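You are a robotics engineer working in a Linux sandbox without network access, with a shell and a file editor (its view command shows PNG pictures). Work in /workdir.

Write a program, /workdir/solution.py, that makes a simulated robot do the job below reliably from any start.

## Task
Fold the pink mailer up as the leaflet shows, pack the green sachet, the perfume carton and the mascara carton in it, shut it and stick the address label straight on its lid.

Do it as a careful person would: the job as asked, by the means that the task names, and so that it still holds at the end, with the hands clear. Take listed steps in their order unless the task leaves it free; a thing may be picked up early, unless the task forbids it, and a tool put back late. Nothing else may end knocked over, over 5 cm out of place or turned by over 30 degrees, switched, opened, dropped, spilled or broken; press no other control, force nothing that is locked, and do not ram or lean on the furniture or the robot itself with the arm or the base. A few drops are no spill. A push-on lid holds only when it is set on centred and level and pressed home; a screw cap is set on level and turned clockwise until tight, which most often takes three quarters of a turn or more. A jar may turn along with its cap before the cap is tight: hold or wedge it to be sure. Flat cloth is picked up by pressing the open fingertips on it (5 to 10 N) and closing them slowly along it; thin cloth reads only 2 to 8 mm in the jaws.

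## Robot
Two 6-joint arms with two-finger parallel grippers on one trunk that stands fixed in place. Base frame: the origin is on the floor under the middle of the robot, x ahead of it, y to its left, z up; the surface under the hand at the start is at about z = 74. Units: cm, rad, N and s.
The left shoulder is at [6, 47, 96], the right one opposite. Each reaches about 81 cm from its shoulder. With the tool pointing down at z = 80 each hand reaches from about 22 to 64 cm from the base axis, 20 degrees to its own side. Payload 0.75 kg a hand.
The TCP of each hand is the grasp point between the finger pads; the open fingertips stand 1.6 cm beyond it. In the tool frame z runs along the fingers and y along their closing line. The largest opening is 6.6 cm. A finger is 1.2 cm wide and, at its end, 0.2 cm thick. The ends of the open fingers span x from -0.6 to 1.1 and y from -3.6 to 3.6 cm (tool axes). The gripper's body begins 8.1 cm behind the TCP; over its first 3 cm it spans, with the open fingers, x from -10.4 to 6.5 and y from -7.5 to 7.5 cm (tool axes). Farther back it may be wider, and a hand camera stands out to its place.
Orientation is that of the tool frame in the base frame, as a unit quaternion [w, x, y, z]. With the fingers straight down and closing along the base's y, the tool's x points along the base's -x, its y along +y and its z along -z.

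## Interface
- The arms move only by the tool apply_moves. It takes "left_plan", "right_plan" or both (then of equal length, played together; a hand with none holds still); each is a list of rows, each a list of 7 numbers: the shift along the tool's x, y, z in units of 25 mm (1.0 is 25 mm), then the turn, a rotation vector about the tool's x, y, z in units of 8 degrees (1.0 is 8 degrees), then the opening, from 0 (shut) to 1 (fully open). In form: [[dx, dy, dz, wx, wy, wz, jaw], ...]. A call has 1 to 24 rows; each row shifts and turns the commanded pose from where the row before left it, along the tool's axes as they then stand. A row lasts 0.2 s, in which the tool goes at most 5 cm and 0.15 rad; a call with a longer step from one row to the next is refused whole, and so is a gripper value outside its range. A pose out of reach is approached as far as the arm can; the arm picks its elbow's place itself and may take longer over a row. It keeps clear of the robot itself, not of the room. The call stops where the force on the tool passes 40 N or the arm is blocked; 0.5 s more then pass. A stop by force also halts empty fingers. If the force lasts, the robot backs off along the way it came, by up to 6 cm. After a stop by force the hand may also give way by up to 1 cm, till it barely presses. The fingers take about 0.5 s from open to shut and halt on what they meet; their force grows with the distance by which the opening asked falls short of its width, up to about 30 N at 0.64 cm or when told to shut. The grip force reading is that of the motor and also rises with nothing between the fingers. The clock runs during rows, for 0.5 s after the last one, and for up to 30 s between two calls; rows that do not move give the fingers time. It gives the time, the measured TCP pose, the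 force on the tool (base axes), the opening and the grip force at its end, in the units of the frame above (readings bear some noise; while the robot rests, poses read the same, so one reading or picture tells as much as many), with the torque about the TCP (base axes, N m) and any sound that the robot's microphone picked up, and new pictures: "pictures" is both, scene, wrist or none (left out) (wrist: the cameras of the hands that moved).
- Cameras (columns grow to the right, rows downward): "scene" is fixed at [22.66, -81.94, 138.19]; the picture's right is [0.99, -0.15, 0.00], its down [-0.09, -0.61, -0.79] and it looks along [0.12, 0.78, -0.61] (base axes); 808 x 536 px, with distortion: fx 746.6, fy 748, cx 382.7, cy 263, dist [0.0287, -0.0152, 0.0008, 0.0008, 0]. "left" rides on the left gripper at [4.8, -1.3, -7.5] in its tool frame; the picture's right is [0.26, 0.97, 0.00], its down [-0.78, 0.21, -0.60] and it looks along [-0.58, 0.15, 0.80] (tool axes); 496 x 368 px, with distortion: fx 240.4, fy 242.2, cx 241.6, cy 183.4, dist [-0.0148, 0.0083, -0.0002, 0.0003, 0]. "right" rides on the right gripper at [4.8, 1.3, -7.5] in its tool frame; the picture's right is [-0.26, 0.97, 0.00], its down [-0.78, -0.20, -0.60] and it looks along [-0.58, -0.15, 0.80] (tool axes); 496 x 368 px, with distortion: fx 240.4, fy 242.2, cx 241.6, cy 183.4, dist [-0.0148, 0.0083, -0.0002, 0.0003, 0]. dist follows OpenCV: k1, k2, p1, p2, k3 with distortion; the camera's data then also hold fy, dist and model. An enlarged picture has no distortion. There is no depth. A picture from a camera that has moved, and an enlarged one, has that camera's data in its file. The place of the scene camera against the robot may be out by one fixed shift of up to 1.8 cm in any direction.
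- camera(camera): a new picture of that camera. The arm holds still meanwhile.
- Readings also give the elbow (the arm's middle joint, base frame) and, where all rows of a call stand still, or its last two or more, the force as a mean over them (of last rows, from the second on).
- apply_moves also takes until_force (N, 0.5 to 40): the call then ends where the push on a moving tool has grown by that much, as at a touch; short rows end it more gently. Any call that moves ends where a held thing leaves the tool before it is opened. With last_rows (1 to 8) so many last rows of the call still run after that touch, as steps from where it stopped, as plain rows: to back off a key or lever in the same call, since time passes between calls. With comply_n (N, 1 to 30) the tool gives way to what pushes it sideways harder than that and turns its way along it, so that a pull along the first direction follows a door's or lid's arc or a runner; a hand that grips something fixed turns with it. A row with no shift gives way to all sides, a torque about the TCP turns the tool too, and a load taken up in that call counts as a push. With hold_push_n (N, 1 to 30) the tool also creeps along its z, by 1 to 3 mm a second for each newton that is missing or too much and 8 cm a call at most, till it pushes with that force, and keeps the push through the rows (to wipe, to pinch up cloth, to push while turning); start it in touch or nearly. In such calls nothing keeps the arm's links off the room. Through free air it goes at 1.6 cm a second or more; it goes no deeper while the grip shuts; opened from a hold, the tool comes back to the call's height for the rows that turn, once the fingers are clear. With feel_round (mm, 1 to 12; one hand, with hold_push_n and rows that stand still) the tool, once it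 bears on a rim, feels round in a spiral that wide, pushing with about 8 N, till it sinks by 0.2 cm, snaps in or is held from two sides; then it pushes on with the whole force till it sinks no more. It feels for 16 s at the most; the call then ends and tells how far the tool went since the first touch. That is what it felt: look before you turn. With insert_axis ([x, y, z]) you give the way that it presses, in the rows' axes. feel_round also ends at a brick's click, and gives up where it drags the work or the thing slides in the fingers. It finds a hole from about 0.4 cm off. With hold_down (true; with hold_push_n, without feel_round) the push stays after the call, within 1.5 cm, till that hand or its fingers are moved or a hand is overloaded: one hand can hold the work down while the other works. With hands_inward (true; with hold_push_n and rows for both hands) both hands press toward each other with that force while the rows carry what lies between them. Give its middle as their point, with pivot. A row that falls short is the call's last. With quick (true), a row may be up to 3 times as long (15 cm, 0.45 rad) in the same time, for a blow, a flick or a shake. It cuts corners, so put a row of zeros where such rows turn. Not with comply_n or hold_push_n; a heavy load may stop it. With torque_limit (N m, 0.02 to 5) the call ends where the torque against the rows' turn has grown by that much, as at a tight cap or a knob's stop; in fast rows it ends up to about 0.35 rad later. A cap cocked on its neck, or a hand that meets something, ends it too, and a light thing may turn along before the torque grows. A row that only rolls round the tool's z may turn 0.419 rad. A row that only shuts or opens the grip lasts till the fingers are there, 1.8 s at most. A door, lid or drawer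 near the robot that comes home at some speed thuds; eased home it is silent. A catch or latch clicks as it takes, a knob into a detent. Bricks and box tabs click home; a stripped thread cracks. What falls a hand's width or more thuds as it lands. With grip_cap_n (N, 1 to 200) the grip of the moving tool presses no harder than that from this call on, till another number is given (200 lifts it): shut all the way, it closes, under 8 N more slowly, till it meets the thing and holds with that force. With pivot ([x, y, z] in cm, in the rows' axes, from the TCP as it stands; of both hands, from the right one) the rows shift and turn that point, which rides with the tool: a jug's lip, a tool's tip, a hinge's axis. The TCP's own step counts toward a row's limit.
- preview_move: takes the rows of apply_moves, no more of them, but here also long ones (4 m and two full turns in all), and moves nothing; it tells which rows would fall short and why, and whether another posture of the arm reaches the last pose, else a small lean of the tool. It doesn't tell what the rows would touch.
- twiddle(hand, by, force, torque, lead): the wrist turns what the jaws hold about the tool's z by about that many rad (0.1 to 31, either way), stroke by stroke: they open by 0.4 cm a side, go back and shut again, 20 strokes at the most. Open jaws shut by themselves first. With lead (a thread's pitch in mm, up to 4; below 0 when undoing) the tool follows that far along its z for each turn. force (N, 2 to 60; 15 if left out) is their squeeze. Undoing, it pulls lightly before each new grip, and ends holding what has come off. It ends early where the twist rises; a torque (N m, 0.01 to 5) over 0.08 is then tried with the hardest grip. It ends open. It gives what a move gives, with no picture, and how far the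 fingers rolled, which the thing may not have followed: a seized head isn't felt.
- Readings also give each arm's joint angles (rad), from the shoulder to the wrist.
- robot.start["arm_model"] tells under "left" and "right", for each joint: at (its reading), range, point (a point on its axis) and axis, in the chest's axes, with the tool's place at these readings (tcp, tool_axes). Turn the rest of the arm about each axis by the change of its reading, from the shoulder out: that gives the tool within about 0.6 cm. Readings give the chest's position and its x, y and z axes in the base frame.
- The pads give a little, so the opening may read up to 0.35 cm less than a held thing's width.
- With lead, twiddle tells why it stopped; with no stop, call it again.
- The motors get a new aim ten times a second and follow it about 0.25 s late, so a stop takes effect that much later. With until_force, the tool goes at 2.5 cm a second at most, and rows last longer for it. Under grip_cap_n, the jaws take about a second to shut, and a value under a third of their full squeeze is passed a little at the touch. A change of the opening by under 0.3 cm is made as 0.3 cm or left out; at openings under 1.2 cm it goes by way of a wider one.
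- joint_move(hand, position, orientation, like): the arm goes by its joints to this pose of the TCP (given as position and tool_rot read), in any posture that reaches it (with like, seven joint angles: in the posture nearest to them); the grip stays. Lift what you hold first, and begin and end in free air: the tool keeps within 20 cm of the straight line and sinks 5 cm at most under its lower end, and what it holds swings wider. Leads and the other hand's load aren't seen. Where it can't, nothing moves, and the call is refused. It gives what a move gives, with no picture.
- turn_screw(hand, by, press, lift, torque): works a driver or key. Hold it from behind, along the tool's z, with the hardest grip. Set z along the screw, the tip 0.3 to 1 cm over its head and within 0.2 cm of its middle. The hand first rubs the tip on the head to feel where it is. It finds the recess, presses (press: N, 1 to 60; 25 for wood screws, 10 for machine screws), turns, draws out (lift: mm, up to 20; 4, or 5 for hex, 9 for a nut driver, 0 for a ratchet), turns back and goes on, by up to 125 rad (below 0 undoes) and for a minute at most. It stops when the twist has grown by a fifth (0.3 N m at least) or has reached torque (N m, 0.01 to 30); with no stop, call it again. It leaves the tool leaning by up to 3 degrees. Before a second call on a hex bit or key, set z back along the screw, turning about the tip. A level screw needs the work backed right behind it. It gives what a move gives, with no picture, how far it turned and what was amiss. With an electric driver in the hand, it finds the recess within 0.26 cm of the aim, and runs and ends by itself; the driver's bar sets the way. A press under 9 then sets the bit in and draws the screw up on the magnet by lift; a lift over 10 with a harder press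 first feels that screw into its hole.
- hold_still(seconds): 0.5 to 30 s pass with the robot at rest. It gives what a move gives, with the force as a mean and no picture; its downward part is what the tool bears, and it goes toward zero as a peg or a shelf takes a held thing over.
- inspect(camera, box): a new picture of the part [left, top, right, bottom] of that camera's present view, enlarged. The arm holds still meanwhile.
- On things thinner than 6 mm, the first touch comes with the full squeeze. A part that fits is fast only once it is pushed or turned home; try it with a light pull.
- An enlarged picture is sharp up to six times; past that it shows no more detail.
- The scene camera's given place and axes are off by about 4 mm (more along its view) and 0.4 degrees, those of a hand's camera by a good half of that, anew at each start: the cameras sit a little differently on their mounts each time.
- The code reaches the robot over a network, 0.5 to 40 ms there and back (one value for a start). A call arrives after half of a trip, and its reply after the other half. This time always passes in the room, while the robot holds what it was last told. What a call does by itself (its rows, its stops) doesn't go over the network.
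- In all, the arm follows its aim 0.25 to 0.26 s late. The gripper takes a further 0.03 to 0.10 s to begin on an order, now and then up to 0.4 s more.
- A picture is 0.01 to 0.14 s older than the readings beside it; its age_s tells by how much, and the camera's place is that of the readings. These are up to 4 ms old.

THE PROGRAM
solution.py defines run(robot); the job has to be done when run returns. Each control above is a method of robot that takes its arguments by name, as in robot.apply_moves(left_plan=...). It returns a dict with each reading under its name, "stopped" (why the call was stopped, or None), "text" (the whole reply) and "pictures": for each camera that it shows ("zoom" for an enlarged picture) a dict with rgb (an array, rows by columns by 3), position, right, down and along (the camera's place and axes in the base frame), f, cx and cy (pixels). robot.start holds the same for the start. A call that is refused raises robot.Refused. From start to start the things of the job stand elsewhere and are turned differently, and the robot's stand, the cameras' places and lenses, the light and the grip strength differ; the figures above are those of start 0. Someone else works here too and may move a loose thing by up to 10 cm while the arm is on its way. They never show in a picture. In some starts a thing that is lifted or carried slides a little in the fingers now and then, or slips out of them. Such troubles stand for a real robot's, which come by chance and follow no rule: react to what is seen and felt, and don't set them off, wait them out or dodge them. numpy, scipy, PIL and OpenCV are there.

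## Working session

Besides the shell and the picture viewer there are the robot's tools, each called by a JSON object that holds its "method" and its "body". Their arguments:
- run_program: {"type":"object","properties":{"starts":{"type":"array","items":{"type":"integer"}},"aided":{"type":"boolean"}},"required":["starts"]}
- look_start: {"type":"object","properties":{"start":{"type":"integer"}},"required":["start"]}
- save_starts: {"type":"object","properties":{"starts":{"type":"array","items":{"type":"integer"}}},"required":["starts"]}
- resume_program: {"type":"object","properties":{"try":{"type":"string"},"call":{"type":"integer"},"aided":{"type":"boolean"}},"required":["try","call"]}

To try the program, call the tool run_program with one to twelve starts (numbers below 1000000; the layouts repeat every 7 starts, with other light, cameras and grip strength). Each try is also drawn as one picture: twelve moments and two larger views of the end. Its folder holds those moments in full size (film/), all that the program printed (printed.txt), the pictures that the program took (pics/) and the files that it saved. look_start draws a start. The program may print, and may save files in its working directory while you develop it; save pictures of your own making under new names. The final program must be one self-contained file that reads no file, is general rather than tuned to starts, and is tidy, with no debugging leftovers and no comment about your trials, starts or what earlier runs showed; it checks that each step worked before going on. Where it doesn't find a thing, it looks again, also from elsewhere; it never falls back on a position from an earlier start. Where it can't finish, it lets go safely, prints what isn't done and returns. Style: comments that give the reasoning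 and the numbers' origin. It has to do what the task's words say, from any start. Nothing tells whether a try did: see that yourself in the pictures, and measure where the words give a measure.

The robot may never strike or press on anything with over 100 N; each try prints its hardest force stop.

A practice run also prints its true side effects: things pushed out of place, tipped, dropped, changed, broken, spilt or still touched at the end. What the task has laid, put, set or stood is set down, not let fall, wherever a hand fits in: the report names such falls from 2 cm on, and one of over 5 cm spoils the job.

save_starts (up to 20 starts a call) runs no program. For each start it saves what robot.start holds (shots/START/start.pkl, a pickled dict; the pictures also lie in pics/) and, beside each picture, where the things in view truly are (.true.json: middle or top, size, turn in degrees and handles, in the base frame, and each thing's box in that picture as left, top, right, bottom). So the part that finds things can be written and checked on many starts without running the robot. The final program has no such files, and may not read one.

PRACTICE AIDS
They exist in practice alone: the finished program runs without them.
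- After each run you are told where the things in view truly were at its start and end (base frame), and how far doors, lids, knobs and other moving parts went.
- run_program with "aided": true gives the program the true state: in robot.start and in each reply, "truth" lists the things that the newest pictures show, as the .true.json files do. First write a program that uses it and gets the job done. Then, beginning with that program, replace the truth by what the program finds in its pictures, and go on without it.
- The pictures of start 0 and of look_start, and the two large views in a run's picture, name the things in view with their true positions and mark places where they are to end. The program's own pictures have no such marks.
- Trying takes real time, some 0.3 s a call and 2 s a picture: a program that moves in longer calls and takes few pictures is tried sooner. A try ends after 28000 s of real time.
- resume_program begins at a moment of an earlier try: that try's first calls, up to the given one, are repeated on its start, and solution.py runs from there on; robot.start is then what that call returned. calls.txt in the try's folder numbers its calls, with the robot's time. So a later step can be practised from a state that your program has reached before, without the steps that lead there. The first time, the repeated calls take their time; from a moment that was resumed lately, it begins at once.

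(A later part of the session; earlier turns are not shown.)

```bash
cd /workdir/dev; cat p3_view.py p4_belief.py
```

```text
PINK = 0.17         # log(R B / G^2) is about 0.33 on the card and 0 or less on table, block and goods


class View:
    """One picture with its camera, and the colour maps that the fitting reads."""

    def __init__(self, picture, hand=None, q=None):
        self.hand, self.q, self.spread = hand, q, SHOT_SPREAD * (1 if hand else 0.2)
        self.rgb = picture["rgb"]
        self.eye = np.array(picture["position"], float)
        self.axes = Rotation.from_matrix(np.array([picture[k] for k in ("right", "down", "along")]).T).as_matrix()
        self.given = self.eye, self.axes
        self.focal = vec(picture["f"], picture.get("fy", picture["f"]))
        self.centre = vec(picture["cx"], picture["cy"])
        self.dist = np.array(picture.get("dist", np.zeros(5)), float)
        smooth = cv2.GaussianBlur(self.rgb.astype(np.float32), (0, 0), 0.7)
        log = np.log(smooth + 8)
        self.colour = np.dstack([log[..., 0] - 2 * log[..., 1] + log[..., 2], log.mean(2)])
        self.pink = cv2.GaussianBlur(self.colour[..., 0], (0, 0), 0.8) > PINK
        # The robot is black. Opening keeps the card's own dark cut edges, which are thin, out of its mask.
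        dark = (smooth.max(2) < 62) | ((smooth.max(2) < 85) & ~self.pink)
        self.robot = cv2.morphologyEx(dark.astype(np.uint8), cv2.MORPH_OPEN, np.ones((7, 7), np.uint8))
        self.pink &= self.robot == 0
        self.evidence = ((2.0 * self.pink - 1) * (self.robot == 0)).astype(np.float32)
        self.maps = np.dstack([self.colour, self.pink, self.robot]).astype(np.float32)

    def project(self, points):
        """Pixels and depths of base-frame points."""
        c = (points - self.eye) @ self.axes
        x = c[..., :2] / np.maximum(c[..., 2:], 0.2)
        r2 = np.minimum((x * x).sum(-1, keepdims=True), 2.0)
        k1, k2, p1, p2 = self.dist[:4]
        x = x * (1 + k1 * r2 + k2 * r2 * r2 + 2 * np.clip(x, -2, 2) @ vec(p2, p1)[:, None]) + vec(p2, p1) * r2
        return x * self.focal + self.centre, c[..., 2]

    def rays(self, pixels):
        K = np.array([[self.focal[0], 0, self.centre[0]], [0, self.focal[1], self.centre[1]], [0, 0, 1]])
        x = cv2.undistortPoints(np.asarray(pixels, float).reshape(-1, 1, 2), K, self.dist).reshape(-1, 2)
        return np.c_[x, np.ones(len(x))] @ self.axes.T

    def on_level(self, pixels, z):
        d = self.rays(pixels)
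        return self.eye + d * ((z - self.eye[2]) / d[:, 2])[:, None]

    def sample(self, pixels, maps=None):
        p = pixels.astype(np.float32)
        return cv2.remap(self.maps if maps is None else maps, p[..., 0], p[..., 1], cv2.INTER_LINEAR, borderMode=cv2.BORDER_REPLICATE)

    def inside(self, pixels, margin=3):
        h, w = self.rgb.shape[:2]
        return (pixels > margin).all(-1) & (pixels < vec(w - 1 - margin, h - 1 - margin)).all(-1)


def rims_seen(view, state, R, t, panels=None):
    """The rim points of the faces turned to the camera: number, place, pixel, picture normal, and how
    many pixels a centimetre's shift along each base axis moves them along that normal."""
    bent = np.abs(np.r_[9, state[6:]]) > 0.45       # a crease that is nearly flat shows no edge
    keep = bent[RIM_CREASE]
    k = np.nonzero(keep if panels is None else keep & panels[RIM_PANEL])[0]
    i = RIM_PANEL[k]
    normal = R[i, :, 2]
    P = np.einsum("nij,nj->ni", R[i], RIM_POINT[k]) + t[i]
    facing = ((view.eye - P) * normal).sum(1)
    P += normal * (np.sign(facing) * HALF)[:, None]
    pixel, depth = view.project(P)
    ok = (depth > 2) & view.inside(pixel) & (np.abs(facing) > 0.1 * norm(view.eye - P, axis=1))
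    ok[ok] = ~hidden(R, t, view.eye, P[ok], i[ok])
    k, i, normal, P, pixel, depth = (x[ok] for x in (k, i, normal, P, pixel, depth))
    out = np.einsum("nij,nj->ni", R[i], RIM_OUT[k])
    plane = np.cross(np.cross(normal, out), P - view.eye)
    plane *= np.sign((plane * out).sum(1))[:, None]
    n = (plane @ view.axes)[:, :2]
    size = norm(n, axis=1)[:, None]
    return k, P, pixel, n / size, plane / size * (view.focal[0] / depth)[:, None]


def find_edges(view, pixel, n, reach):
    """For each rim point the offset along n of the likeliest edge with pink on its inner side (nan: none)."""
    span = int(min(reach.max(), 40)) + 6
    steps = np.arange(-span, span + 1.0)
    line = pixel[:, None] + steps[:, None] * n[:, None]
    across = n[:, None, ::-1] * vec(1, -1)
    seen = sum(view.sample(line + a * across) for a in (-1.5, 0, 1.5)) / 3
    change = seen[:, 2:, :2] - seen[:, :-2, :2]
    strength = np.hypot(np.minimum(change[..., 0], 0) * 1.3, change[..., 1])
    a, b, c = strength[:, 1:-3], strength[:, 2:-2], strength[:, 3:-1]
    steps = steps[3:-3]
    good = (b > a) & (b >= c) & (b > 0.045) & (seen[:, :-6, 2] > 0.6) & (seen[:, 6:, 3] < 0.3)
    good &= (np.abs(steps) < reach[:, None]) & view.inside(line[:, 3:-3])
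    merit = np.where(good, np.minimum(b, 0.15) * np.exp(-1.5 * (steps / reach[:, None]) ** 2), 0)
    rows, best = np.arange(len(pixel)), merit.argmax(1)
    a, b, c = a[rows, best], b[rows, best], c[rows, best]
    offset = steps[best] + 0.5 * (a - c) / np.minimum(a - 2 * b + c, -1e-6)
    return np.where(merit[rows, best] > 0, offset, np.nan), seen[:, span, 3] > 0.3


# What is estimated: the mailer's state, the scene camera's offset, and for each arm six joint
# offsets, its mount on the stand and its camera's mount on the gripper.
BOX, SCENE = slice(0, 22), slice(22, 28)
ARM = {"left": slice(28, 46), "right": slice(46, 64)}
SIZE = 64
ARM_SPREAD = np.r_[rad([1.0, 0.4, 0.4, 3, 3, 3]), 0.7, 0.4, 0.3, rad([0.35, 0.35, 0.1]), [0.2] * 3, rad([0.15] * 3)]
SCENE_SPREAD = np.r_[[1.2] * 3, rad([0.4] * 3)]
SHOT_SPREAD = np.r_[[0.06] * 3, rad([0.12] * 3)]    # noise of the readings that place one picture
# Outline of the left hand's open fingertips as its camera sees them (the right hand's is its mirror image).
FINGER_OUTLINE = np.array([[[1.38, 4.27, -0.97], [0.83, 3.22, 1.65], [-0.19, 3.22, 1.65], [-0.78, 3.24, -0.97]],
                           [[-1.06, -3.58, -0.97], [-0.2, -3.35, 1.65], [0.86, -3.36, 1.65], [1.38, -4.47, -0.97]]])


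def true_chain(hand, q, x):
    """chain() with the arm's estimated errors."""
    e = x[ARM[hand]]
    p, R, points, axes = chain(hand, q + e[:6])
    B, S = rotv(e[9:12]), SHOULDER[hand]
    return S + e[6:9] + B @ (p - S), B @ R, S + e[6:9] + (points - S) @ B.T, axes @ B.T


def aim(view, x, jitter=np.zeros(6)):
    """Put the view's camera where the estimate x has it; gives how its shift and turn depend on x."""
    J = np.zeros((6, SIZE))
    if view.hand is None:
        eye, axes = view.given[0] + x[SCENE][:3], rotv(x[SCENE][3:]) @ view.given[1]
        J[:, SCENE] = np.eye(6)
    else:
        p0, R0 = chain(view.hand, view.q)[:2]
        p, R, points, spin = true_chain(view.hand, view.q, x)
        mount = x[ARM[view.hand]][12:]
        eye = p + R @ ((view.given[0] - p0) @ R0 + mount[:3])
        axes = R @ rotv(mount[3:]) @ R0.T @ view.given[1]
        I, O = np.eye(3), np.zeros((3, 3))
        J[:, ARM[view.hand]] = np.block([[np.cross(spin, eye - points).T, I, np.cross(I, eye - points[0]).T, R, O],
                                         [spin.T, O, I, O, R]])
    view.eye, view.axes = eye + jitter[:3], rotv(jitter[3:]) @ axes
    return J


def solve_robustly(J, r, sigma, tolerance, info, pull):
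    """A least-squares step that heeds the prior (info, pull) and discounts residuals beyond the tolerance."""
    step = np.zeros(len(pull))
    for _ in range(4):
        w = 1 / (sigma ** 2 * (1 + ((r - J @ step) / tolerance) ** 2) ** 2)
        H = J.T @ (J * w[:, None]) + info
        step = np.linalg.solve(H, J.T @ (w * r) + info @ pull)
    return step, H


class Belief:
    """Mean and covariance of all that is estimated, updated from the card's edges in the pictures."""

    def __init__(self):
        self.x = np.zeros(SIZE)
        flat = np.r_[10, 10, 1, 0.01, 1e-4, 1e-4, [1e-3] * 16]
        self.cov = np.diag(np.r_[flat, SCENE_SPREAD, ARM_SPREAD, ARM_SPREAD] ** 2)

    def measure(self, row, surprise, sigma):
        """Kalman update from one number whose dependence on the estimate is row."""
        gain = self.cov @ row / (row @ self.cov @ row + sigma ** 2)
        self.x, self.cov = self.x + gain * surprise, self.cov - np.outer(gain, row @ self.cov)

    def sight_fingers(self, view):
        """The open fingertips show how the camera sits on the gripper."""
        a, b = FINGER_OUTLINE[:, :-1].reshape(-1, 1, 3), FINGER_OUTLINE[:, 1:].reshape(-1, 1, 3)
        mirror = vec(1, SIDE[view.hand], 1)
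        points = (a + (b - a) * np.linspace(0.2, 0.8, 6)[:, None]).reshape(-1, 3) * mirror
        along = np.repeat((b - a)[:, 0], 6, 0) * mirror
        grey = cv2.GaussianBlur(view.rgb.astype(np.float32).mean(2), (0, 0), 1.0)
        info, x = np.linalg.inv(self.cov), self.x.copy()
        mount = slice(ARM[view.hand].stop - 6, ARM[view.hand].stop)
        for reach in (16, 10, 5, 3):
            aim(view, x)
            p, R = true_chain(view.hand, view.q, x)[:2]
            P = p + points @ R.T
            pixel, depth = view.project(P)
            plane = np.cross(P - view.eye, along @ R.T) * SIDE[view.hand]
            n = (plane @ view.axes)[:, :2]
            size = norm(n, axis=1)[:, None]
            g = plane / size * (view.focal[0] / depth)[:, None]
            steps = np.arange(-reach, reach + 0.1, 0.25)
            seen = view.sample(pixel[:, None] + steps[:, None] * (n / size)[:, None], grey)
            rise = seen[:, 8:] - seen[:, :-8]
            ok = rise.max(1) > 12
            J = np.zeros((ok.sum(), SIZE))
            J[:, mount] = -np.c_[g @ R, np.cross(P - view.eye, g) @ R][ok]
            step, H = solve_robustly(J, steps[4:-4][rise.argmax(1)][ok], 2.0, reach, info, self.x - x)
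            x += step
        self.x, self.cov = x, np.linalg.inv(H)

    def fit(self, views, guess=None, jitters=None, reaches=(0.8, 0.6, 0.4, 0.3, 0.2, 0.2)):
        """Gauss-Newton on the rims from the guess on; reaches (cm) is how far each round looks for an edge."""
        total = SIZE + 6 * len(views)
        info = np.diag(np.r_[np.zeros(SIZE), np.concatenate([v.spread for v in views]) ** -2.0])
        info[:SIZE, :SIZE] = np.linalg.inv(self.cov)
        prior = np.r_[self.x, np.zeros(total - SIZE)]
        x = prior.copy()
        if guess is not None:
            x[:SIZE] = guess
        if jitters is not None:
            x[SIZE:] = np.ravel(jitters)
        for reach in reaches:
            R, t = placed(x[BOX])
            spin, pivot = np.einsum("nij,nj->ni", R, AXIS)[1:], (np.einsum("nij,nj->ni", R, HINGE) + t)[1:]
            rows = []
            for number, view in enumerate(views):
                own = slice(SIZE + 6 * number, SIZE + 6 * number + 6)
                camera = aim(view, x[:SIZE], x[own])
                k, P, pixel, n, g = rims_seen(view, x[BOX], R, t)
                if len(k) == 0:
                    continue
                scale = view.focal[0] / norm(P - view.eye, axis=1)
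                span = np.clip(reach * scale, 2.5, 30)
                offset = find_edges(view, pixel, n, span)[0]
                ok = ~np.isnan(offset)
                k, P, g, scale, span, offset = (a[ok] for a in (k, P, g, scale, span, offset))
                J = np.zeros((len(k), total))
                J[:, own] = -np.c_[g, np.cross(P - view.eye, g)]
                J[:, :SIZE] = J[:, own] @ camera
                turn = np.cross(P - t[0], g)
                J[:, :6] = np.c_[g[:, :2], turn[:, 2], g[:, 2], turn[:, :2]]
                J[:, 6:22] = (np.cross(P, g) @ spin.T - g @ np.cross(spin, pivot).T) * CARRIES[1:, RIM_PANEL[k]].T
                # Neighbouring points share their errors, so each counts as several times less sure than it is.
                rows.append((J, offset, np.hypot(1.2, 0.08 * scale) * np.where(RIM_CREASE[k] > 0, 2, 1), 0.6 * span))
            if not rows:
                return self.x, self.cov
            step, H = solve_robustly(*(np.concatenate(column) for column in zip(*rows)), info, prior - x)
            x += step
        return x[:SIZE], np.linalg.inv(H)[:SIZE, :SIZE]

    def swivel(self, view, x, limit=9):
        """The turn of a camera that best lays the model's outline on the pink region."""
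        aim(view, x)
        P, _, n = rims_seen(view, x[BOX], *placed(x[BOX]))[1:4]
        evidence = cv2.GaussianBlur(view.evidence, (0, 0), 3)
        start, best = view.axes, (0, np.zeros(3))
        if len(P) > 10:
            for turn in rad(list(product(np.arange(-limit, limit + 1), np.arange(-limit, limit + 1), (-6, -3, 0, 3, 6)))):
                view.axes = start @ rotv(turn)
                pixel = view.project(P)[0]
                inner, outer = view.sample(np.array([pixel - 4 * n, pixel + 4 * n]), evidence)
                best = max(best, ((inner - outer)[view.inside(pixel)].sum(), start @ turn), key=lambda b: b[0])
        return np.r_[0, 0, 0, best[1]]

    def locate_flat(self, views):
        """Place and yaw of the flat blank: its shape is slid over the pink seen on the table's plane."""
        cell = 0.5
        xs, ys = np.arange(-10, 90, cell), np.arange(-55, 55, cell)
        grid = np.dstack([*np.meshgrid(xs, ys), np.full((len(ys), len(xs)), TABLE + 2 * HALF)])
        evidence = 0
        for view in views:
            aim(view, self.x)
            pixel, depth = view.project(grid)
            evidence = evidence + view.sample(pixel, view.evidence) * (view.inside(pixel) & (depth > 2))
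        best = (-np.inf,)
        for yaw in rad(np.arange(-180, 180, 3)):
            shape = np.zeros((129, 129), np.float32)
            for outline in OUTLINE:
                cv2.fillPoly(shape, [np.round(((outline @ rz(yaw).T)[:, :2] / cell + 64) * 16).astype(np.int32)], 1, shift=4)
            _, score, _, (i, j) = cv2.minMaxLoc(cv2.filter2D(evidence.astype(np.float32), -1, shape, borderType=cv2.BORDER_CONSTANT))
            best = max(best, (score, xs[i], ys[j], yaw))
        return best[0] * cell ** 2, vec(*best[1:])
```

```bash
cd /workdir/dev; cat p5_rig.py d_dev.py
```

```text
class Blocked(Exception):
    """The robot stopped a move before its end."""


# A waypoint in the base frame: the place midway between the fingertips, the tool's axes, the opening,
# the push wanted on the surroundings (N), and the most the tips may travel in a row on the way there.
Way = namedtuple("Way", "tip R jaw push step")


class Rig:
    """Moves the true fingertips along waypoints, through the estimated errors of the arms."""

    def __init__(self, robot):
        self.robot, self.last, self.belief, self.clicks = robot, robot.start, Belief(), 0
        self.command, self.q, self.lag, self.way, self.rows = {}, {}, {}, {}, {}
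        for hand in HANDS:
            self.resync(hand, 1.0)

    def resync(self, hand, jaw):
        """Take the measured pose as the commanded one, as the robot does after a stop."""
        self.command[hand] = read_pose(self.last, hand)
        self.q[hand], self.lag[hand], self.rows[hand] = read_joints(self.last, hand), np.zeros(6), []
        self.way[hand] = Way(*self.pose(hand), jaw, np.zeros(3), 1)

    def pose(self, hand):
        p, R = true_chain(hand, read_joints(self.last, hand), self.belief.x)[:2]
        return p + R @ TIP, R

    def frame(self):
        x, y, yaw = self.belief.x[:3]
        return vec(x, y, TABLE), rz(yaw)

    def folds(self, hand):
        """The fold angles in degrees, those of the side panels being the ones on this hand's side."""
        return {name.replace(hand + " ", ""): deg(self.belief.x[5 + i]) for i, name in enumerate(NAMES) if i}

    def touch(self, hand, height):
        """The shut fingertips bear on something of known height, which corrects the arm's errors."""
        p, R, points, axes = true_chain(hand, read_joints(self.last, hand), self.belief.x)
        tip = p + R @ TIP
        lowest = tip[2] - 0.5 * abs(R[2, 0]) - 0.2 * abs(R[2, 1])
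        row = np.zeros(SIZE)
        row[ARM[hand]][:12] = np.r_[np.cross(axes, tip - points)[:, 2], UP, np.cross(np.eye(3), tip - points[0])[:, 2]]
        self.belief.measure(row, TABLE + height - lowest, 0.2)

    def at(self, hand, place, lean, jaw, finger=0, push=(0, 0, 0), step=4.0, frame=None):
        """A waypoint in the mailer's frame, mirrored so that one description serves both hands.

        place and push are (toward the lid, toward this hand's side, up from the table). lean is
        (azimuth, tilt, roll) as for tool(), the azimuth counted from the lid's direction toward the
        other hand's side. finger 1 or -1 puts that finger's tip at the place; with roll 90, finger 1
        is the lower one."""
        origin, B = frame or self.frame()
        s = SIDE[hand]
        mirror = np.diag([1, s, 1])
        R = B @ mirror @ (tool(*lean) if isinstance(lean, tuple) else lean) @ mirror
        tip = origin + B @ (vec(*place) * (1, s, 1)) - R[:, 1] * s * finger * HALF_OPEN * jaw
        return Way(tip, R, jaw, B @ (vec(*push) * (1, s, 1)), step)

    def motor_angles(self, hand, tip, R):
        """The joint readings at which the true fingertips are at this pose."""
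        e = self.belief.x[ARM[hand]]
        B, S = rotv(e[9:12]), SHOULDER[hand]
        q = joints(hand, S + (tip - R @ TIP - S - e[6:9]) @ B, B.T @ R)
        q -= e[:6]
        if abs(q[5]) > 2.6 and q[5] * self.q[hand][5] < -5:     # just past the stop: stay there rather than spin round
            q[5] = np.sign(self.q[hand][5]) * HIGHEST[5]
        q = np.clip(q, LOWEST, HIGHEST)
        if norm(true_chain(hand, q, self.belief.x)[0] + R @ TIP - tip) > 3:
            raise Blocked(f"the {hand} hand cannot reach {tip.round(1)}")
        return q

    def add_row(self, hand, tip, R, jaw, push):
        q = self.motor_angles(hand, tip, R)
        # Friction leaves each joint behind its command by LAG, and a push bends it by torque / STIFFNESS.
        self.lag[hand] = np.clip(self.lag[hand] + 2 * (q - self.q[hand]), -LAG, LAG)
        self.q[hand] = q
        points, axes = chain(hand, q)[2:]
        bent = q + self.lag[hand] - SAG + np.cross(axes, (tip - points) / 100) @ push / STIFFNESS
        goal = chain(hand, np.clip(bent, LOWEST, HIGHEST))[:2]
        self.rows[hand].append((*goal, float(jaw)))

    def queue(self, hand, path):
        """The tips go in straight lines. The tool turns as the joints would, which keeps the wrist in its range."""
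        for b in path:
            a = self.way[hand]
            start, end = self.motor_angles(hand, a.tip, a.R), self.motor_angles(hand, b.tip, b.R)

            def axes(t):
                return true_chain(hand, start + (end - start) * t, self.belief.x)[1]

            turn = max(6 * norm(logr(axes(t / 6).T @ axes((t + 1) / 6))) for t in range(6))
            count = int(max(norm(b.tip - a.tip) / b.step, turn / 0.135, abs(end - start).max() / 0.25, norm(b.push - a.push) / 8) - 1e-6) + 1
            for t in np.arange(1, count + 1) / count:
                tip, jaw, push = (u + (v - u) * t for u, v in ((a.tip, b.tip), (a.jaw, b.jaw), (a.push, b.push)))
                self.add_row(hand, tip, axes(t), np.clip(jaw, 0, 1), push)
            self.way[hand] = b

    def plan(self, ways):
        """Queue {hand: waypoints}; the hands set out together, after all that was queued before."""
        for hand, path in ways.items():
            self.queue(hand, path)
        self.pause(0)

    def pause(self, rows):
        length = max(map(len, self.rows.values())) + rows
        for hand, queued in self.rows.items():
            queued += [queued[-1] if queued else (*self.command[hand], float(self.way[hand].jaw))] * (length - len(queued))

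    def call(self, name, **arguments):
        reply = getattr(self.robot, name)(**arguments)
        self.last = {**self.last, "pictures": {}, **reply}
        self.clicks += sum(line.count("click") for line in reply["text"].splitlines() if line.startswith("heard"))
        return reply

    def steps_to(self, goals):
        """Rows that take both commanded poses to these, split so that none passes 5 cm or 0.15 rad."""
        moves = {hand: (goals[hand][0] - p, logr(A.T @ goals[hand][1])) for hand, (p, A) in self.command.items()}
        parts = int(max(max(norm(shift) / 4.9, norm(turn) / 0.148) for shift, turn in moves.values())) + 1
        rows = [{hand: [*map(float, shift @ self.command[hand][1] @ rotv(turn * i / parts) / 2.5 / parts),
                        *map(float, deg(turn) / 8 / parts), goals[hand][2]] for hand, (shift, turn) in moves.items()} for i in range(parts)]
        return rows

    def play(self, pictures=None, chunk=24, carrying=False, **options):
        """Send the queued rows. A picture is up to 0.14 s older than its readings, so a still row precedes it."""
        self.pause(1 if pictures else 0)
        todo = [dict(zip(HANDS, goals)) for goals in zip(*(self.rows[hand] for hand in HANDS))]
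        self.rows = {hand: [] for hand in HANDS}
        while todo:
            rows, done = [], []
            for goals in todo:
                more = self.steps_to(goals)
                if rows and len(rows) + len(more) > chunk:
                    break
                rows += more
                done.append(len(rows))
                self.command = {hand: goals[hand][:2] for hand in HANDS}
            if pictures and len(done) == len(todo):
                options["pictures"] = pictures
            reply = self.call("apply_moves", **{hand + "_plan": [row[hand] for row in rows] for hand in HANDS}, **options)
            trouble = reply["stopped"] or ("out of reach" in reply["text"] and "a pose was out of reach")
            if trouble:
                row = re.search(r"stopped in row (\d+)", reply["text"])
                done = [n for n in done if n < (int(row[1]) if row else len(rows))]
                if carrying or "left the tool" not in trouble:
                    for hand in HANDS:
                        self.resync(hand, todo[len(done)][hand][2])
                    raise Blocked(trouble)
                # Card that slides between the fingers while it is being folded is no mishap: go on from here.
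                self.command = {hand: read_pose(self.last, hand) for hand in HANDS}
            todo = todo[len(done):]

    def views(self):
        return [View(picture, *((name, read_joints(self.last, name)) if name in HANDS else ()))
                for name, picture in self.last["pictures"].items()]

SHORT={n:(n[0].upper() if n[0] in 'lr' and ' ' in n else '')+{'front':'F','back':'B','lid':'Lid','flap':'Flap','outer':'o','top':'t','inner':'i','front ear':'fe','back ear':'be','wing':'w','floor':''}[n.split(' ',1)[1] if ' ' in n else n] for n in NAMES}
def fmt(v): return ' '.join(f'{a:.1f}' for a in v)
def angles(st,seen=NAMES,old=None): return ' '.join(f'{SHORT[n]}{"=" if n in seen else "?"}{deg(st[5+i]):.0f}' for i,n in enumerate(NAMES) if i and (abs(deg(st[5+i]))>1.5 if old is None else abs(deg(st[5+i]-old[5+i]))>1))
class Dev(Rig):
    """aided harness: truth for the mailer, vision for the arms, resumable"""
    verbose=True; shown=None
    def __init__(s,robot):
        s.n=0; s.hist=[]; s.true=np.zeros(22); s.shift=np.zeros(3); s.memo={}
        super().__init__(robot)
        if robot.start['clock']>0:
            best=None
            for f in sorted(glob.glob('/workdir/runs/*/hist2.pkl'))[-40:]:
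                for e in pickle.load(open(f,'rb')):
                    d=abs(e[0]-robot.start['clock'])*.1+np.abs(np.array(e[1])-robot.start['left_position']).sum()+np.abs(np.array(e[2])-robot.start['right_position']).sum()
                    if best is None or d<=best[0]: best=(d,e)
            d=pickle.loads(best[1][3]); print('resume',round(best[0],2),best[1][4])
            s.belief.x,s.belief.cov=d.pop('x'),d.pop('cov'); s.way={h:Way(*w) for h,w in d.pop('way').items()}; s.__dict__.update(d)
        s.upd()
    def upd(s):
        if 'truth' in s.last: s.true=truth_state(s.last['truth'],s.true)
    def mark(s,name):
        d=dict(x=s.belief.x,cov=s.belief.cov,way={h:tuple(w) for h,w in s.way.items()},**{k:getattr(s,k) for k in('command','q','lag','true','shift','memo','n')})
        s.hist.append((s.last['clock'],s.last['left_position'],s.last['right_position'],pickle.dumps(d),name)); pickle.dump(s.hist,open('hist2.pkl','wb'))
        print('== mark',name,'call',s.n,'t',s.last['clock'])
    def call(s,name,**k):
        r=super().call(name,**k); s.n+=1; s.upd()
        if r.get('pictures'): pickle.dump({**{k:v for k,v in s.last.items() if k!='arm_model'},'x':s.belief.x.copy(),'cov':s.belief.cov.copy(),'true':s.true.copy(),'shift':s.shift},open(f'pic{s.n:03d}.pkl','wb'))
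        extra=[l for l in r['text'].split('\n') if any(w in l for w in('short','stopped','sound','click','heard'))]
        if extra: print('  !!',extra)
        if s.verbose and name=='apply_moves':
            o,B=s.frame(); line=f"{s.n} {s.last['clock']:.1f}"
            for h in HANDS:
                if np.abs(np.array(k[h+'_plan'])[:,:6]).sum()>0: line+=f" {h[0]} {fmt((s.pose(h)[0]-o)@B*vec(1,SIDE[h],1))} F {' '.join('%.0f'%f for f in s.last[h+'_wrist_force']@B*vec(1,SIDE[h],1))} w{s.last[h+'_grip_width']:.1f}/{s.last[h+'_gripper_force']:.0f};"
            m=[t for t in s.last.get('truth',[]) if t['name']=='pink mailer']
            seen=[TN.get(t['name'][12:]) for t in s.last.get('truth',[])]; old=s.shown if not r.get('pictures') else None
            s.shown=s.true.copy() if old is None else np.where(abs(deg(s.true-old))>1,s.true,old)
            print(line,angles(s.true,seen,old),'|',fmt(s.true[:3]*vec(1,1,57.3)),*[f"z{t['centre'][2]} t{t['tilt']}" for t in m if t['tilt'] or t['centre'][2]>74.2])
        return r
    log=[]
    def play(s,*a,**k):
        super().play(*a,**k)
        for h in HANDS:
            q=read_joints(s.last,h); s.log.append((s.n,h,joints(h,*s.command[h],q),q,s.last[h+'_wrist_force'],s.last[h+'_ft_torque'],tuple(s.way[h]),s.pose(h)[0],s.q[h].copy()))
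        pickle.dump(s.log,open('log.pkl','wb'))
    def sync(s):
        s.belief.x[BOX]=s.true; s.belief.x[:3]+=s.shift
    def start(s):
        B=s.belief; V=s.views()
        for v in V:
            if v.hand: B.sight_fingers(v)
        B.x[:3]=B.locate_flat(V)[1]
        B.x,B.cov=B.fit(V,None,[B.swivel(v,B.x,9 if v.hand else 2) for v in V],(1.5,1.2,1,.8,.6,.4,.3,.2,.2))
        for place,lean in (((4,13,16),(90,15,90)),((4,12,14),(90,60,170))):
            s.plan({h:[s.at(h,place,lean,1,frame=(s.frame()[0],np.eye(3)))] for h in HANDS}); s.play('wrist'); V=s.views()
            B.x,B.cov=B.fit(V,None,[B.swivel(v,B.x,4) for v in V])
        s.shift=B.x[:3]-s.true[:3]; print('shift',s.shift)
    def ang(s,n): return deg(s.true[5+INDEX[n]])
    def expect(s,hand,**k):
        for n,a in k.items(): s.true[5+panel_index(hand,n)]=rad(a)
    def expect_pose(s,p): pass
    def touch(s,h,z):
        x=s.belief.x.copy(); z0=s.pose(h)[0][2]; super().touch(h,z); s.shift=s.shift+(s.belief.x-x)[:3]; print('  touch',h,'%.2f -> %.2f'%(z0-74,s.pose(h)[0][2]-74))
    def thing(s,n):
        for t in s.last.get('truth',[]): s.memo['T'+t['name']]=t
        return s.memo.get('T'+n)
    def snap(s,name='address label',size=60):
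        if OFFLINE: return
        P=s.robot.start['pictures'].get('scene') or s.memo.get('scene') or s.call('camera',camera='scene')['pictures']['scene']; s.memo['scene']=P
        px=View(P).project(s.pose(s.snaphand)[0])[0]; px=np.clip(px,size,[808-size,536-size])
        s.call('inspect',camera='scene',box=[int(a) for a in (px[0]-size,px[1]-size*.75,px[0]+size,px[1]+size*.75)])
        t=s.thing(name); print('   ',name,t and (t['centre'],t['yaw'],t['tilt'],t['size'],t['foot_top_z']),'tip',s.pose(s.snaphand)[0])
    snaphand='left'
    pics='both'
    def look(s):
        s.play(s.pics); s.sync()
    def need(s,n,lo):
        if s.ang(n)<lo: s.play('both'); print('FAILED',n,s.ang(n),lo); raise SystemExit
    def steps(s,*L):
        for name,f in L:
            if name in s.memo: continue
            try: f()
            except SystemExit: return
            except Blocked as e: print('BLOCKED',e); s.play('both'); return
            s.memo[name]=1; s.mark(name)
def square(b):
    for i in range(3):
        if norm((b.belief.x[:3]-BENCH)*(1,1,20))>.8: square_up(b)
```

```bash
cd /workdir/dev; cat p6_fold.py
```

```text
BENCH = vec(38.5, 1.0, 0.0)     # x, y, yaw at which both arms reach every panel and clear the stand
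OTHER = {"left": "right", "right": "left"}
ramp = np.interp


def both(rig, *place, **options):
    return {hand: [rig.at(hand, *place, **options)] for hand in HANDS}


def press(rig, hand, place, lean, force, jaw=0, above=3.0):
    """Waypoints that bring a hand down on the card, to hold it to the table."""
    return [rig.at(hand, (*place, above), lean, jaw), rig.at(hand, (*place, 0.7), lean, jaw, step=2),
            rig.at(hand, (*place, 0.3), lean, jaw, push=(0, 0, -force), step=1)]


def rise(rig, hand, height):
    way = rig.way[hand]
    return [way._replace(tip=way.tip + UP * z, push=np.zeros(3), step=step) for z, step in ((1, 1), (height, 3))]


def swing(hinge, radius, angle, behind=0.0):
    """Distance out and height of a point on a panel raised by angle, or behind its outer face."""
    c, s = np.cos(rad(angle)), np.sin(rad(angle))
    return hinge + radius * c + behind * s, HALF + radius * s - behind * c


def square_up(rig):
    lean, place = (90, 25, 90), (3, 13)
    start = rig.belief.x[:3].copy()
    rig.plan({hand: press(rig, hand, place, (90 + SIDE[hand] * deg(start[2]), 25, 90), 14) for hand in HANDS})
    steps = int(max(norm((BENCH - start)[:2]), 13 * abs(start[2] - BENCH[2])) / 1.5) + 1
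    for t in np.arange(1, steps + 1) / steps:
        x, y, yaw = start + (BENCH - start) * t
        for hand in HANDS:
            way = rig.way[hand]
            tip = rig.at(hand, (*place, 0.3), lean, 0, frame=(vec(x, y, TABLE), rz(yaw))).tip
            drag = 6 * (tip - way.tip) / norm(tip - way.tip)
            rig.queue(hand, [way._replace(tip=tip, push=drag - 14 * UP, step=2)])
    rig.pause(2)
    rig.plan({hand: rise(rig, hand, 5) for hand in HANDS})
    rig.expect_pose(BENCH)
    rig.look()


def hold(rig, hand, place, lean, force=15):
    """Press the card to the table with the shut fingertips, once the hand hovers over the place."""
    rig.plan({hand: press(rig, hand, place, lean, 10)[1:]})
    rig.pause(1)
    rig.play()
    rig.touch(hand, 2 * HALF)
    brace(rig, hand, np.zeros(3), force)


def brace(rig, hand, against, force=15):
    """The holder pushes back by most of what the other hand pushes; the table's friction takes the rest."""
    rig.queue(hand, [rig.way[hand]._replace(push=-0.75 * against * vec(1, 1, 0) - force * UP)])


def blend(start, goal, t):
    return {**start, **{name: start[name] + (angle - start[name]) * t for name, angle in goal.items()}}


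def slope(R, away):
    """The angle by which a panel with these axes has risen from the table, 0 to 360 degrees."""
    return (deg(np.arctan2(R[2] @ away, away @ R @ away)) + 45) % 360 - 45


Edge = namedtuple("Edge", "panel u v lean finger force")
FRONT_EDGE = Edge("front", -11.9, 3, tool(0, 5, -90), -1, 13)
WING_EDGE = Edge("wing", 17.6, 13.55, ry(-rad(10)) @ tool(90, 25, 90), 1, 13)
SIDE_EDGE = Edge("inner", 0, 22.33, tool(90, 20, 90), 1, 13)


def over_edge(rig, hand, edge, clear=1.3, above=4.0):
    p = locate(rig.folds(hand), *edge[:3])[0]
    return rig.at(hand, p + clear * AWAY[panel_index("left", edge.panel)] + above * UP, edge.lean, 1, edge.finger)


def pry(rig, hand, edge, goal):
    """One open finger's pad pushes level against a panel's edge and carries it up by friction."""
    folds, away = rig.folds(hand), AWAY[panel_index("left", edge.panel)]
    start, R = locate(folds, *edge[:3])
    first, last = slope(R, away), slope(locate(blend(folds, goal, 1), *edge[:3])[1], away)
    bite, force = np.clip(start[2] - HALF, 0, 1.7), edge.force * ramp(first, (2, 5), (1, 0.85))
    pad = edge.lean[:, 2] @ away / edge.lean[2, 2]

    def at(angle, clear, push, step):
        p = locate(blend(folds, goal, (angle - first) / (last - first)), *edge[:3])[0]
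        depth = ramp(angle, (35, 70), (bite, 1.7))
        p += away * (clear - depth * min(pad, np.tan(rad(90 - max(angle, 1))))) - UP * (depth + HALF)
        return rig.at(hand, (*p[:2], max(p[2], 0.05)), edge.lean, 1, edge.finger, push, step)

    down = -4 * UP * (bite < 1.5)
    rig.plan({hand: [over_edge(rig, hand, edge, 1.3, 0.4 - bite)._replace(step=2), at(first, 1.1, down, 1)]})
    rig.pause(1)
    angle = first
    while True:
        inward = force * ramp(angle, (0, 3, 6, 20, 30, 45, 90), (0.85, 0.85, 1, 1, 0.85, 0.65, 0.4)) * ramp(angle - first, (0, 30), (ramp(first, (5, 30), (1, 0.2)), 1))
        rig.queue(hand, [at(angle, 0, -inward * away + (down if angle == first else UP * ramp(angle, (10, 20), (1, -1))), 0.4 if angle < 30 else 0.9)])
        brace(rig, OTHER[hand], rig.way[hand].push)
        rig.pause(int(angle == first))
        if angle == last:
            break
        angle = min(last, angle + np.clip(0.35 * angle, 2.5, 12))
    rig.expect(hand, **goal)
    rig.play(chunk=8)


def sprung(folds):
    """Where creases come to rest after being folded this far."""
    return {name: max(0, 0.55 * (angle - 11)) for name, angle in folds.items()}


def let_go(rig, hand, edge, goal):
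    """Ease the panel back to where it will rest, and lift the finger clear."""
    brace(rig, OTHER[hand], np.zeros(3))
    rig.expect(hand, **sprung(goal))
    away = AWAY[panel_index("left", edge.panel)]
    p = locate({**rig.folds(hand), **sprung(goal)}, *edge[:3])[0] + away
    rig.plan({hand: [rig.at(hand, p + z * UP, edge.lean, 1, edge.finger, step=1.5) for z in (0, 3)]})


def lift_edge(rig, hand, edge, goal, spot, lean, enough):
    """Pry until the edge rests at least this high. A finger that slips off leaves a slight set, which
    gives the next try a deeper bite."""
    holder = OTHER[hand]
    for _ in range(4):
        rig.plan({hand: [over_edge(rig, hand, edge)], holder: [rig.at(holder, (*spot, 3), lean, 0)]})
        rig.look()
        if locate(rig.folds(hand), *edge[:3])[0][2] - HALF >= enough:
            return
        hold(rig, holder, spot, lean)
        pry(rig, hand, edge, goal)
        let_go(rig, hand, edge, goal)
        rig.plan({holder: rise(rig, holder, 2)})
        rig.look()
    raise Blocked(f"the {edge.panel} panel would not lift")


def crease_front(rig):
    lean = (95, 44, 90)
    rig.plan({"left": [rig.at("left", (-6, 6, 10), FRONT_EDGE.lean, 1)], "right": [rig.at("right", (4.5, 9, 6), lean, 0)]})
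    lift_edge(rig, "left", FRONT_EDGE, {"front": 33}, (4.5, -0.5), lean, 0.3)


def crease_wing(rig):
    lean = (80, 40, 90)
    rig.plan({"left": rise(rig, "left", 4) + [rig.at("left", (4, 14, 10), (70, 20, 40), 1)], "right": [rig.at("right", (8, 5, 6), lean, 0)]})
    lift_edge(rig, "left", WING_EDGE, {"wing": 45}, (17, 3), lean, 0.3)


def raise_back(rig):
    hand, holder, low, spot, radius = "left", "right", (10, 41, -90), (0.0, -3), 10.8
    u = 5.66 + radius

    def lean(angle):
        bend, skew = ramp(angle, (0, 40, 95), (34, 26, 0)), ramp(angle, (0, 40, 95), (-3, 10, 26))
        return ry(-rad(angle)) @ rx(rad(bend)) @ rz(-rad(skew)) @ tool(90, 90, 270)

    def at(angle, jaw=1, push=None, step=1.8, v=8.2):
        out, z = swing(5.66, radius, angle, HALF)
        if push is None:
            push = (-3 * np.sin(rad(angle)), -2, 3 * np.cos(rad(angle)))
        return rig.at(hand, (out, v, z), lean(angle), jaw, -1, push=push, step=step)

    rig.plan({hand: [rig.at(hand, (u, 15, 12), (90, 40, 130), 1), rig.at(hand, (u, 16, 9), lean(0), 1, -1),
                     rig.at(hand, (u, 14.5, 0.6), lean(0), 1, -1, step=2)],
              holder: [rig.at(holder, (6, 3, 6), (80, 30, 90), 0), rig.at(holder, (0, 3, 8), (10, 25, -90), 0), rig.at(holder, (*spot, 3), low, 0)]})
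    hold(rig, holder, spot, low, 13)
    rig.plan({hand: [rig.at(hand, (u, v, 0.05), lean(0), 1, -1, push=(0, -inward, -2), step=0.9) for v, inward in ((13.5, 0), (8.4, 3))]})
    rig.pause(1)
    rig.play()
    for angles in ((6, 15, 25, 40), (60, 78, 93, 104)):
        rig.plan({hand: [at(a) for a in angles]})
        rig.expect(hand, back=angles[-1])
        rig.play()
        rig.need("back", angles[-1] - 22)
    rig.plan({hand: [at(104, jaw, v=5.8) for jaw in (1, 0.75, 0.5, 0.25, 0)]})
    rig.pause(2)

    def held(angle, force, step=1.8):
        return at(angle, 0, (0, -0.2 * force, -force), step, 5.8)

    rig.plan({hand: [held(106, 9)]})
    rig.play()
    rig.plan({holder: rise(rig, holder, 1)})
    rig.pause(1)
    rig.play()
    rig.plan({holder: [rig.at(holder, (-4.5, -1, 2.5), (10, 40, -90), 0), rig.at(holder, (-4.5, 20, 5), (10, 38, -90), 0)]})
    rig.play()
    for angle, force in ((125, 9), (141, 10)):
        rig.plan({hand: [held(angle, force, 1)]})
        rig.expect(hand, back=angle)
        rig.play()
    rig.call("hold_still", seconds=6)
    rig.plan({hand: [held(angle, force) for angle, force in ((125, 9), (110, 8), (95, 6), (85, 3))]})
    rig.expect(hand, back=84, wing=10)
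    rig.play()
    out, z = swing(5.66, radius, 84)
    rig.plan({hand: [rig.at(hand, (out, 5.8, z), lean(84), 0.7)]})
    rig.pause(2)
    rig.plan({hand: [rig.at(hand, (out, 15, z + 5), lean(84), 0.7)]})
    rig.look()


def raise_front(rig):
    hand, holder, spot, lean = "left", "right", (2, 7.6), (85, 43, 90)
    edge = FRONT_EDGE._replace(v=-2.3)
    rig.plan({hand: [rig.at(hand, (-2, 22, 16), (60, 25, 90), 1), rig.at(hand, (-7, 12, 12), edge.lean, 1)],
              holder: [rig.at(holder, (-4, 18, 10), (60, 15, 60), 0), rig.at(holder, (-1, 16, 9), lean, 0)]})
    rig.plan({hand: [over_edge(rig, hand, edge)], holder: [rig.at(holder, (*spot, 3), lean, 0)]})
    rig.look()
    hold(rig, holder, spot, lean)
    pry(rig, hand, edge, {"front": 85})
    rig.need("front", 60)

    def go(angle, force):
        p, R = locate({"front": angle}, "front", -10.2, edge.v, HALF)
        rig.queue(hand, [rig.at(hand, p, (0, ramp(angle, (90, 130), (5, 15)), -90), ramp(angle, (100, 140), (1, 0.3)), -1, force * R[:, 2], 1.2)])
        brace(rig, holder, rig.way[hand].push)
        rig.pause(0)

    for angle in (100, 115, 130, 140, 148):
        go(angle, 7)
    rig.expect(hand, front=146)
    rig.play()
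    rig.call("hold_still", seconds=6)
    for angle, force in ((130, 4), (110, 2), (90, 0), (70, 0)):
        go(angle, force)
    rig.expect(hand, front=82)
    rig.plan({hand: rise(rig, hand, 5), holder: [rig.at(holder, (0, 9, 3), lean, 0)]})
    rig.look()


FLOOR_SPOT, FLOOR_LEAN = (-1, 2.6), (88, 19, 270)


def take_places(rig, hand, way):
    """The other hand goes to hover over the floor, by way of a place beside the box and clear of the lid."""
    holder = OTHER[hand]
    for h, goal in ((hand, way), (holder, rig.at(holder, (*FLOOR_SPOT, 9), FLOOR_LEAN, 0))):
        if norm(logr(rig.way[h].R.T @ goal.R)) > 0.8:
            aside = rig.at(h, (-6, 14, 12), FLOOR_LEAN, 0).tip
            rig.queue(h, [rig.way[h]._replace(tip=aside, push=np.zeros(3), step=4), goal._replace(tip=aside)])
    rig.pause(0)
    rig.plan({hand: [way], holder: [rig.at(holder, (*FLOOR_SPOT, 9), FLOOR_LEAN, 0)]})


def fold_ear(rig, hand, ear):
    end, jaws, azimuths = (1, (0.6, 0.35, 0.5), (98, 86, 71)) if ear == "back ear" else (-1, (0.6, 0, 0), (82, 82, 92))
    folds = rig.folds(hand)

    def at(angle, beyond=0.0, clear=0.0, force=0.0, step=1.5):
        radius = ramp(angle, (100, 150), (4.3, 3.2)) + beyond
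        p, R = locate({**folds, ear: angle}, ear, end * 6.8, 8.98 + radius, 0.2 + clear)
        lean = ramp(angle, (20, 100, 150), azimuths) + end * max(0, -angle), 53, ramp(angle, (80, 120), (0, 15 * (end > 0)))
        return rig.at(hand, (*p[:2], max(p[2], 1.3)), lean, ramp(angle, (50, 100, 150), jaws), end, force * R[:, 2], step)

    start = folds[ear]
    rig.plan({hand: [way._replace(tip=way.tip + z * UP) for way, z in
                     ((at(start, 2.5, 1.3, step=4), 2.7), (at(start, clear=1.3), 1.5), (at(start, clear=1.3), 0))]})
    rig.play()
    rig.plan({hand: [at(a, force=2) for a in np.linspace(start, 152, 9)]})
    rig.expect(hand, **{ear: 152})
    rig.play(chunk=3)
    rig.call("hold_still", seconds=4)
    rig.plan({hand: [at(a) for a in (130, 100)] + [rig.at(hand, (0, 16, 5), (90, 52, 0), rig.way[hand].jaw, step=3)]})
    rig.expect(hand, **{ear: 85})
    rig.play()


def fold_ears(rig, hand):
    holder = OTHER[hand]
    rig.plan({h: rise(rig, h, 5) for h in HANDS})
    take_places(rig, hand, rig.at(hand, (0, 16, 6), (90, 52, 0), 0.8))
    rig.plan({holder: [rig.at(holder, (*FLOOR_SPOT, 3), FLOOR_LEAN, 0)]})
    rig.look()
    hold(rig, holder, FLOOR_SPOT, FLOOR_LEAN)
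    for ear in ("back ear", "front ear"):
        fold_ear(rig, hand, ear)
        rig.need(hand + " " + ear, 60)
    rig.plan({holder: rise(rig, holder, 3)})
    rig.look()


def straighten(rig, hand):
    holder, lean = OTHER[hand], (90, 19, 270)
    rig.plan({h: rise(rig, h, 5) for h in HANDS})
    take_places(rig, hand, rig.at(hand, (-9, 9, 10), lean, 0))
    rig.plan({holder: [rig.at(holder, (*FLOOR_SPOT, 3), FLOOR_LEAN, 0)]})
    hold(rig, holder, FLOOR_SPOT, FLOOR_LEAN)

    def front(angle, step):
        return rig.at(hand, locate({"front": angle}, "front", -10.3, 7, 0.8)[0], lean, 0, step=step)

    def back(angle, v, step):
        return rig.at(hand, locate({"back": angle, "lid": 0, "wing": 0}, "wing", 18, v, 0.8)[0], lean, 0, step=step)

    rig.plan({hand: [front(60, 3), front(95, 1)]})
    rig.play("both")
    rig.call("hold_still", seconds=3)
    rig.plan({hand: [front(70, 0.7), rig.at(hand, (-8, 12, 10), lean, 0), rig.at(hand, (-2, 17, 12), lean, 0), back(52, 16.5, 4), back(52, 12, 3), back(93, 12, 1.5)]})
    rig.play("both")
    rig.call("hold_still", seconds=3)
    rig.plan({hand: [back(72, 12, 0.7), back(68, 17, 3)]})
    rig.look()


def crease_side(rig, hand):
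    rig.plan({h: rise(rig, h, 5) for h in HANDS})
    take_places(rig, hand, over_edge(rig, hand, SIDE_EDGE, above=7))
    lift_edge(rig, hand, SIDE_EDGE, {"outer": 10, "top": 45, "inner": 45}, FLOOR_SPOT, FLOOR_LEAN, 3.5)


def lift_side(rig, hand):
    holder = OTHER[hand]

    def at(outer, inner, jaw, clear=0.0, beyond=0.0, step=1.5):
        p, R = locate({"outer": outer, "top": 0, "inner": inner}, "inner", 0, 20.2 + beyond, clear)
        return rig.at(hand, p, (90, 90 - outer - inner, 90), jaw, step=step)

    def deep(outer, top, jaw, beyond=0.0, step=1.5):
        p, R = locate({"outer": outer, "top": top}, "top", -3.8, 15.35 + beyond)
        return rig.at(hand, p, R @ rz(rad(10)) @ tool(90, 90, 90), jaw, step=step)

    rig.plan({hand: [at(0, 70, 1, 1.2, 5, 3)]})
    hold(rig, holder, FLOOR_SPOT, FLOOR_LEAN)
    rig.plan({hand: [at(0, 70, 1, 1.2, -0.3), at(0, 70, 0.6, 0.5), at(0, 70, 0.3), at(0, 70, 0)]})
    rig.pause(2)
    rig.play()
    rig.plan({hand: [at(outer, inner, 0) for outer, inner in ((10, 68), (22, 60), (35, 45), (60, 10))]})
    rig.expect(hand, outer=60, inner=10)
    rig.play()
    rig.plan({hand: [at(42, 5, 0), at(42, 5, 0.8)]})
    rig.pause(2)
    rig.plan({hand: [deep(42, 0, 0.8)]})
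    rig.expect(hand, outer=30, inner=25)
    rig.play()
    rig.plan({hand: [deep(42, 0, jaw) for jaw in (0.5, 0.25, 0)]})
    rig.pause(2)
    rig.expect(hand, outer=42, inner=0)
    rig.play()
    rig.plan({hand: [deep(outer, top, 0, 0.3 * min(top / 88, 1)) for outer, top in ((36, 20), (24, 42), (9, 70), (3, 102))]})
    rig.expect(hand, outer=3, top=102)
    rig.play()
    rig.call("hold_still", seconds=6)
    rig.plan({hand: [deep(outer, top, 0, 0.3) for outer, top in ((30, 70), (50, 55))]})
    rig.expect(hand, outer=50, top=55)
    rig.play()
    rig.plan({hand: [deep(32, 60, 0, 0.3), deep(32, 60, 0.8, 0.3)]})
    rig.pause(2)
    rig.plan({hand: [deep(32, 60, 0.8, 9, 3)]})
    rig.expect(hand, outer=25, top=56, inner=22)
    rig.look()


def side_way(rig, hand, v, z, tilt, width, inward=0.0, down=0.0, step=1.0):
    lean = rx(-rad(tilt)) @ ry(-rad(ramp(tilt, (0, 40, 55), (20, 10, 5)))) @ tool(90, 0, 90)
    return rig.at(hand, (-1.0, v, z), lean, width / (2 * HALF_OPEN), 1, (0, -inward, -down), step)


def raise_side(rig, hand):
    at = partial(side_way, rig, hand)
    rig.plan({hand: [at(19, 9, 30, 0, step=3), at(17.7, 1.5, 30, 0, step=2), at(15, 1.2, 38, 0)]})
    rig.play()
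    rig.plan({hand: [at(13.5, 1.5, 42, 0, 1), at(11.5, 3.6, 42, 0, 2), at(9.5, 4.3, 42, 0, 3)]})
    rig.expect(hand, outer=90)
    rig.play()
    rig.call("hold_still", seconds=5)
    rig.plan({hand: [at(12, 4, 42, 0), at(15.5, 3.4, 42, 0), at(17.2, 3.4, 48, 4.8, step=2)]})
    rig.expect(hand, outer=50)
    rig.look()


def roll_side(rig, hand):
    holder, at = OTHER[hand], partial(side_way, rig, hand)
    rig.plan({hand: [at(v, z, tilt, 4.8, 1.5) for v, z, tilt in ((14, 3.4, 55), (12, 3.5, 55), (10.7, 3.8, 53))]
              + [at(9.5, 3.9, 48, 4.8, 2.5)]})
    rig.expect(hand, outer=90, inner=35)
    rig.play()
    rig.plan({hand: [at(9.5, 3.8, 33, 4.8, 2.5), at(9.5, 3.7, 18, 4.6, 2.5), at(9.5, 3.7, 18, 4.6)]})
    rig.expect(hand, top=70, inner=47)
    rig.play()
    rig.plan({holder: rise(rig, holder, 8) + [rig.at(holder, (-3, 14, 11), FLOOR_LEAN, 0)]})
    rig.play()


def lock_side(rig, hand):
    at, clicks = partial(side_way, rig, hand), rig.clicks

    def nip(z, tilt, width, down=0.0):
        return at(9.5 + (z - 6.5) * np.tan(rad(tilt)), z, tilt, width, 0, down, 0.6)

    for grip in (9, 12, 14):
        rig.plan({hand: [at(9.5, 3.3, 5, 4), nip(2.8, -6, 3.4), nip(2.6, -15, 3), nip(2.5, -15, 2.3)]})
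        rig.expect(hand, top=75, inner=100)
        rig.play()
        rig.plan({hand: [nip(2.4, -15, 2, 3)._replace(jaw=0)]})
        rig.pause(3)
        rig.play()
        rig.plan({hand: [nip(z, -15, 2.2, down)._replace(jaw=0) for z, down in ((2.1, 10), (1.3, 2 * grip))]})
        rig.pause(2)
        rig.play(grip_cap_n=grip)
        rig.plan({hand: [nip(1.5, -15, 2.8, 3)]})
        rig.pause(1)
        rig.plan({hand: [at(10.6, 2.5, -3, 4)]})
        rig.play(grip_cap_n=200)
        if rig.clicks >= clicks + 2:
            break
    rig.plan({hand: [at(11.3, 3, 0, 4.8), at(11.3, 9, 0, 4.8, step=2)]})
    rig.expect(hand, outer=90, top=85, inner=95)
    rig.look()
```

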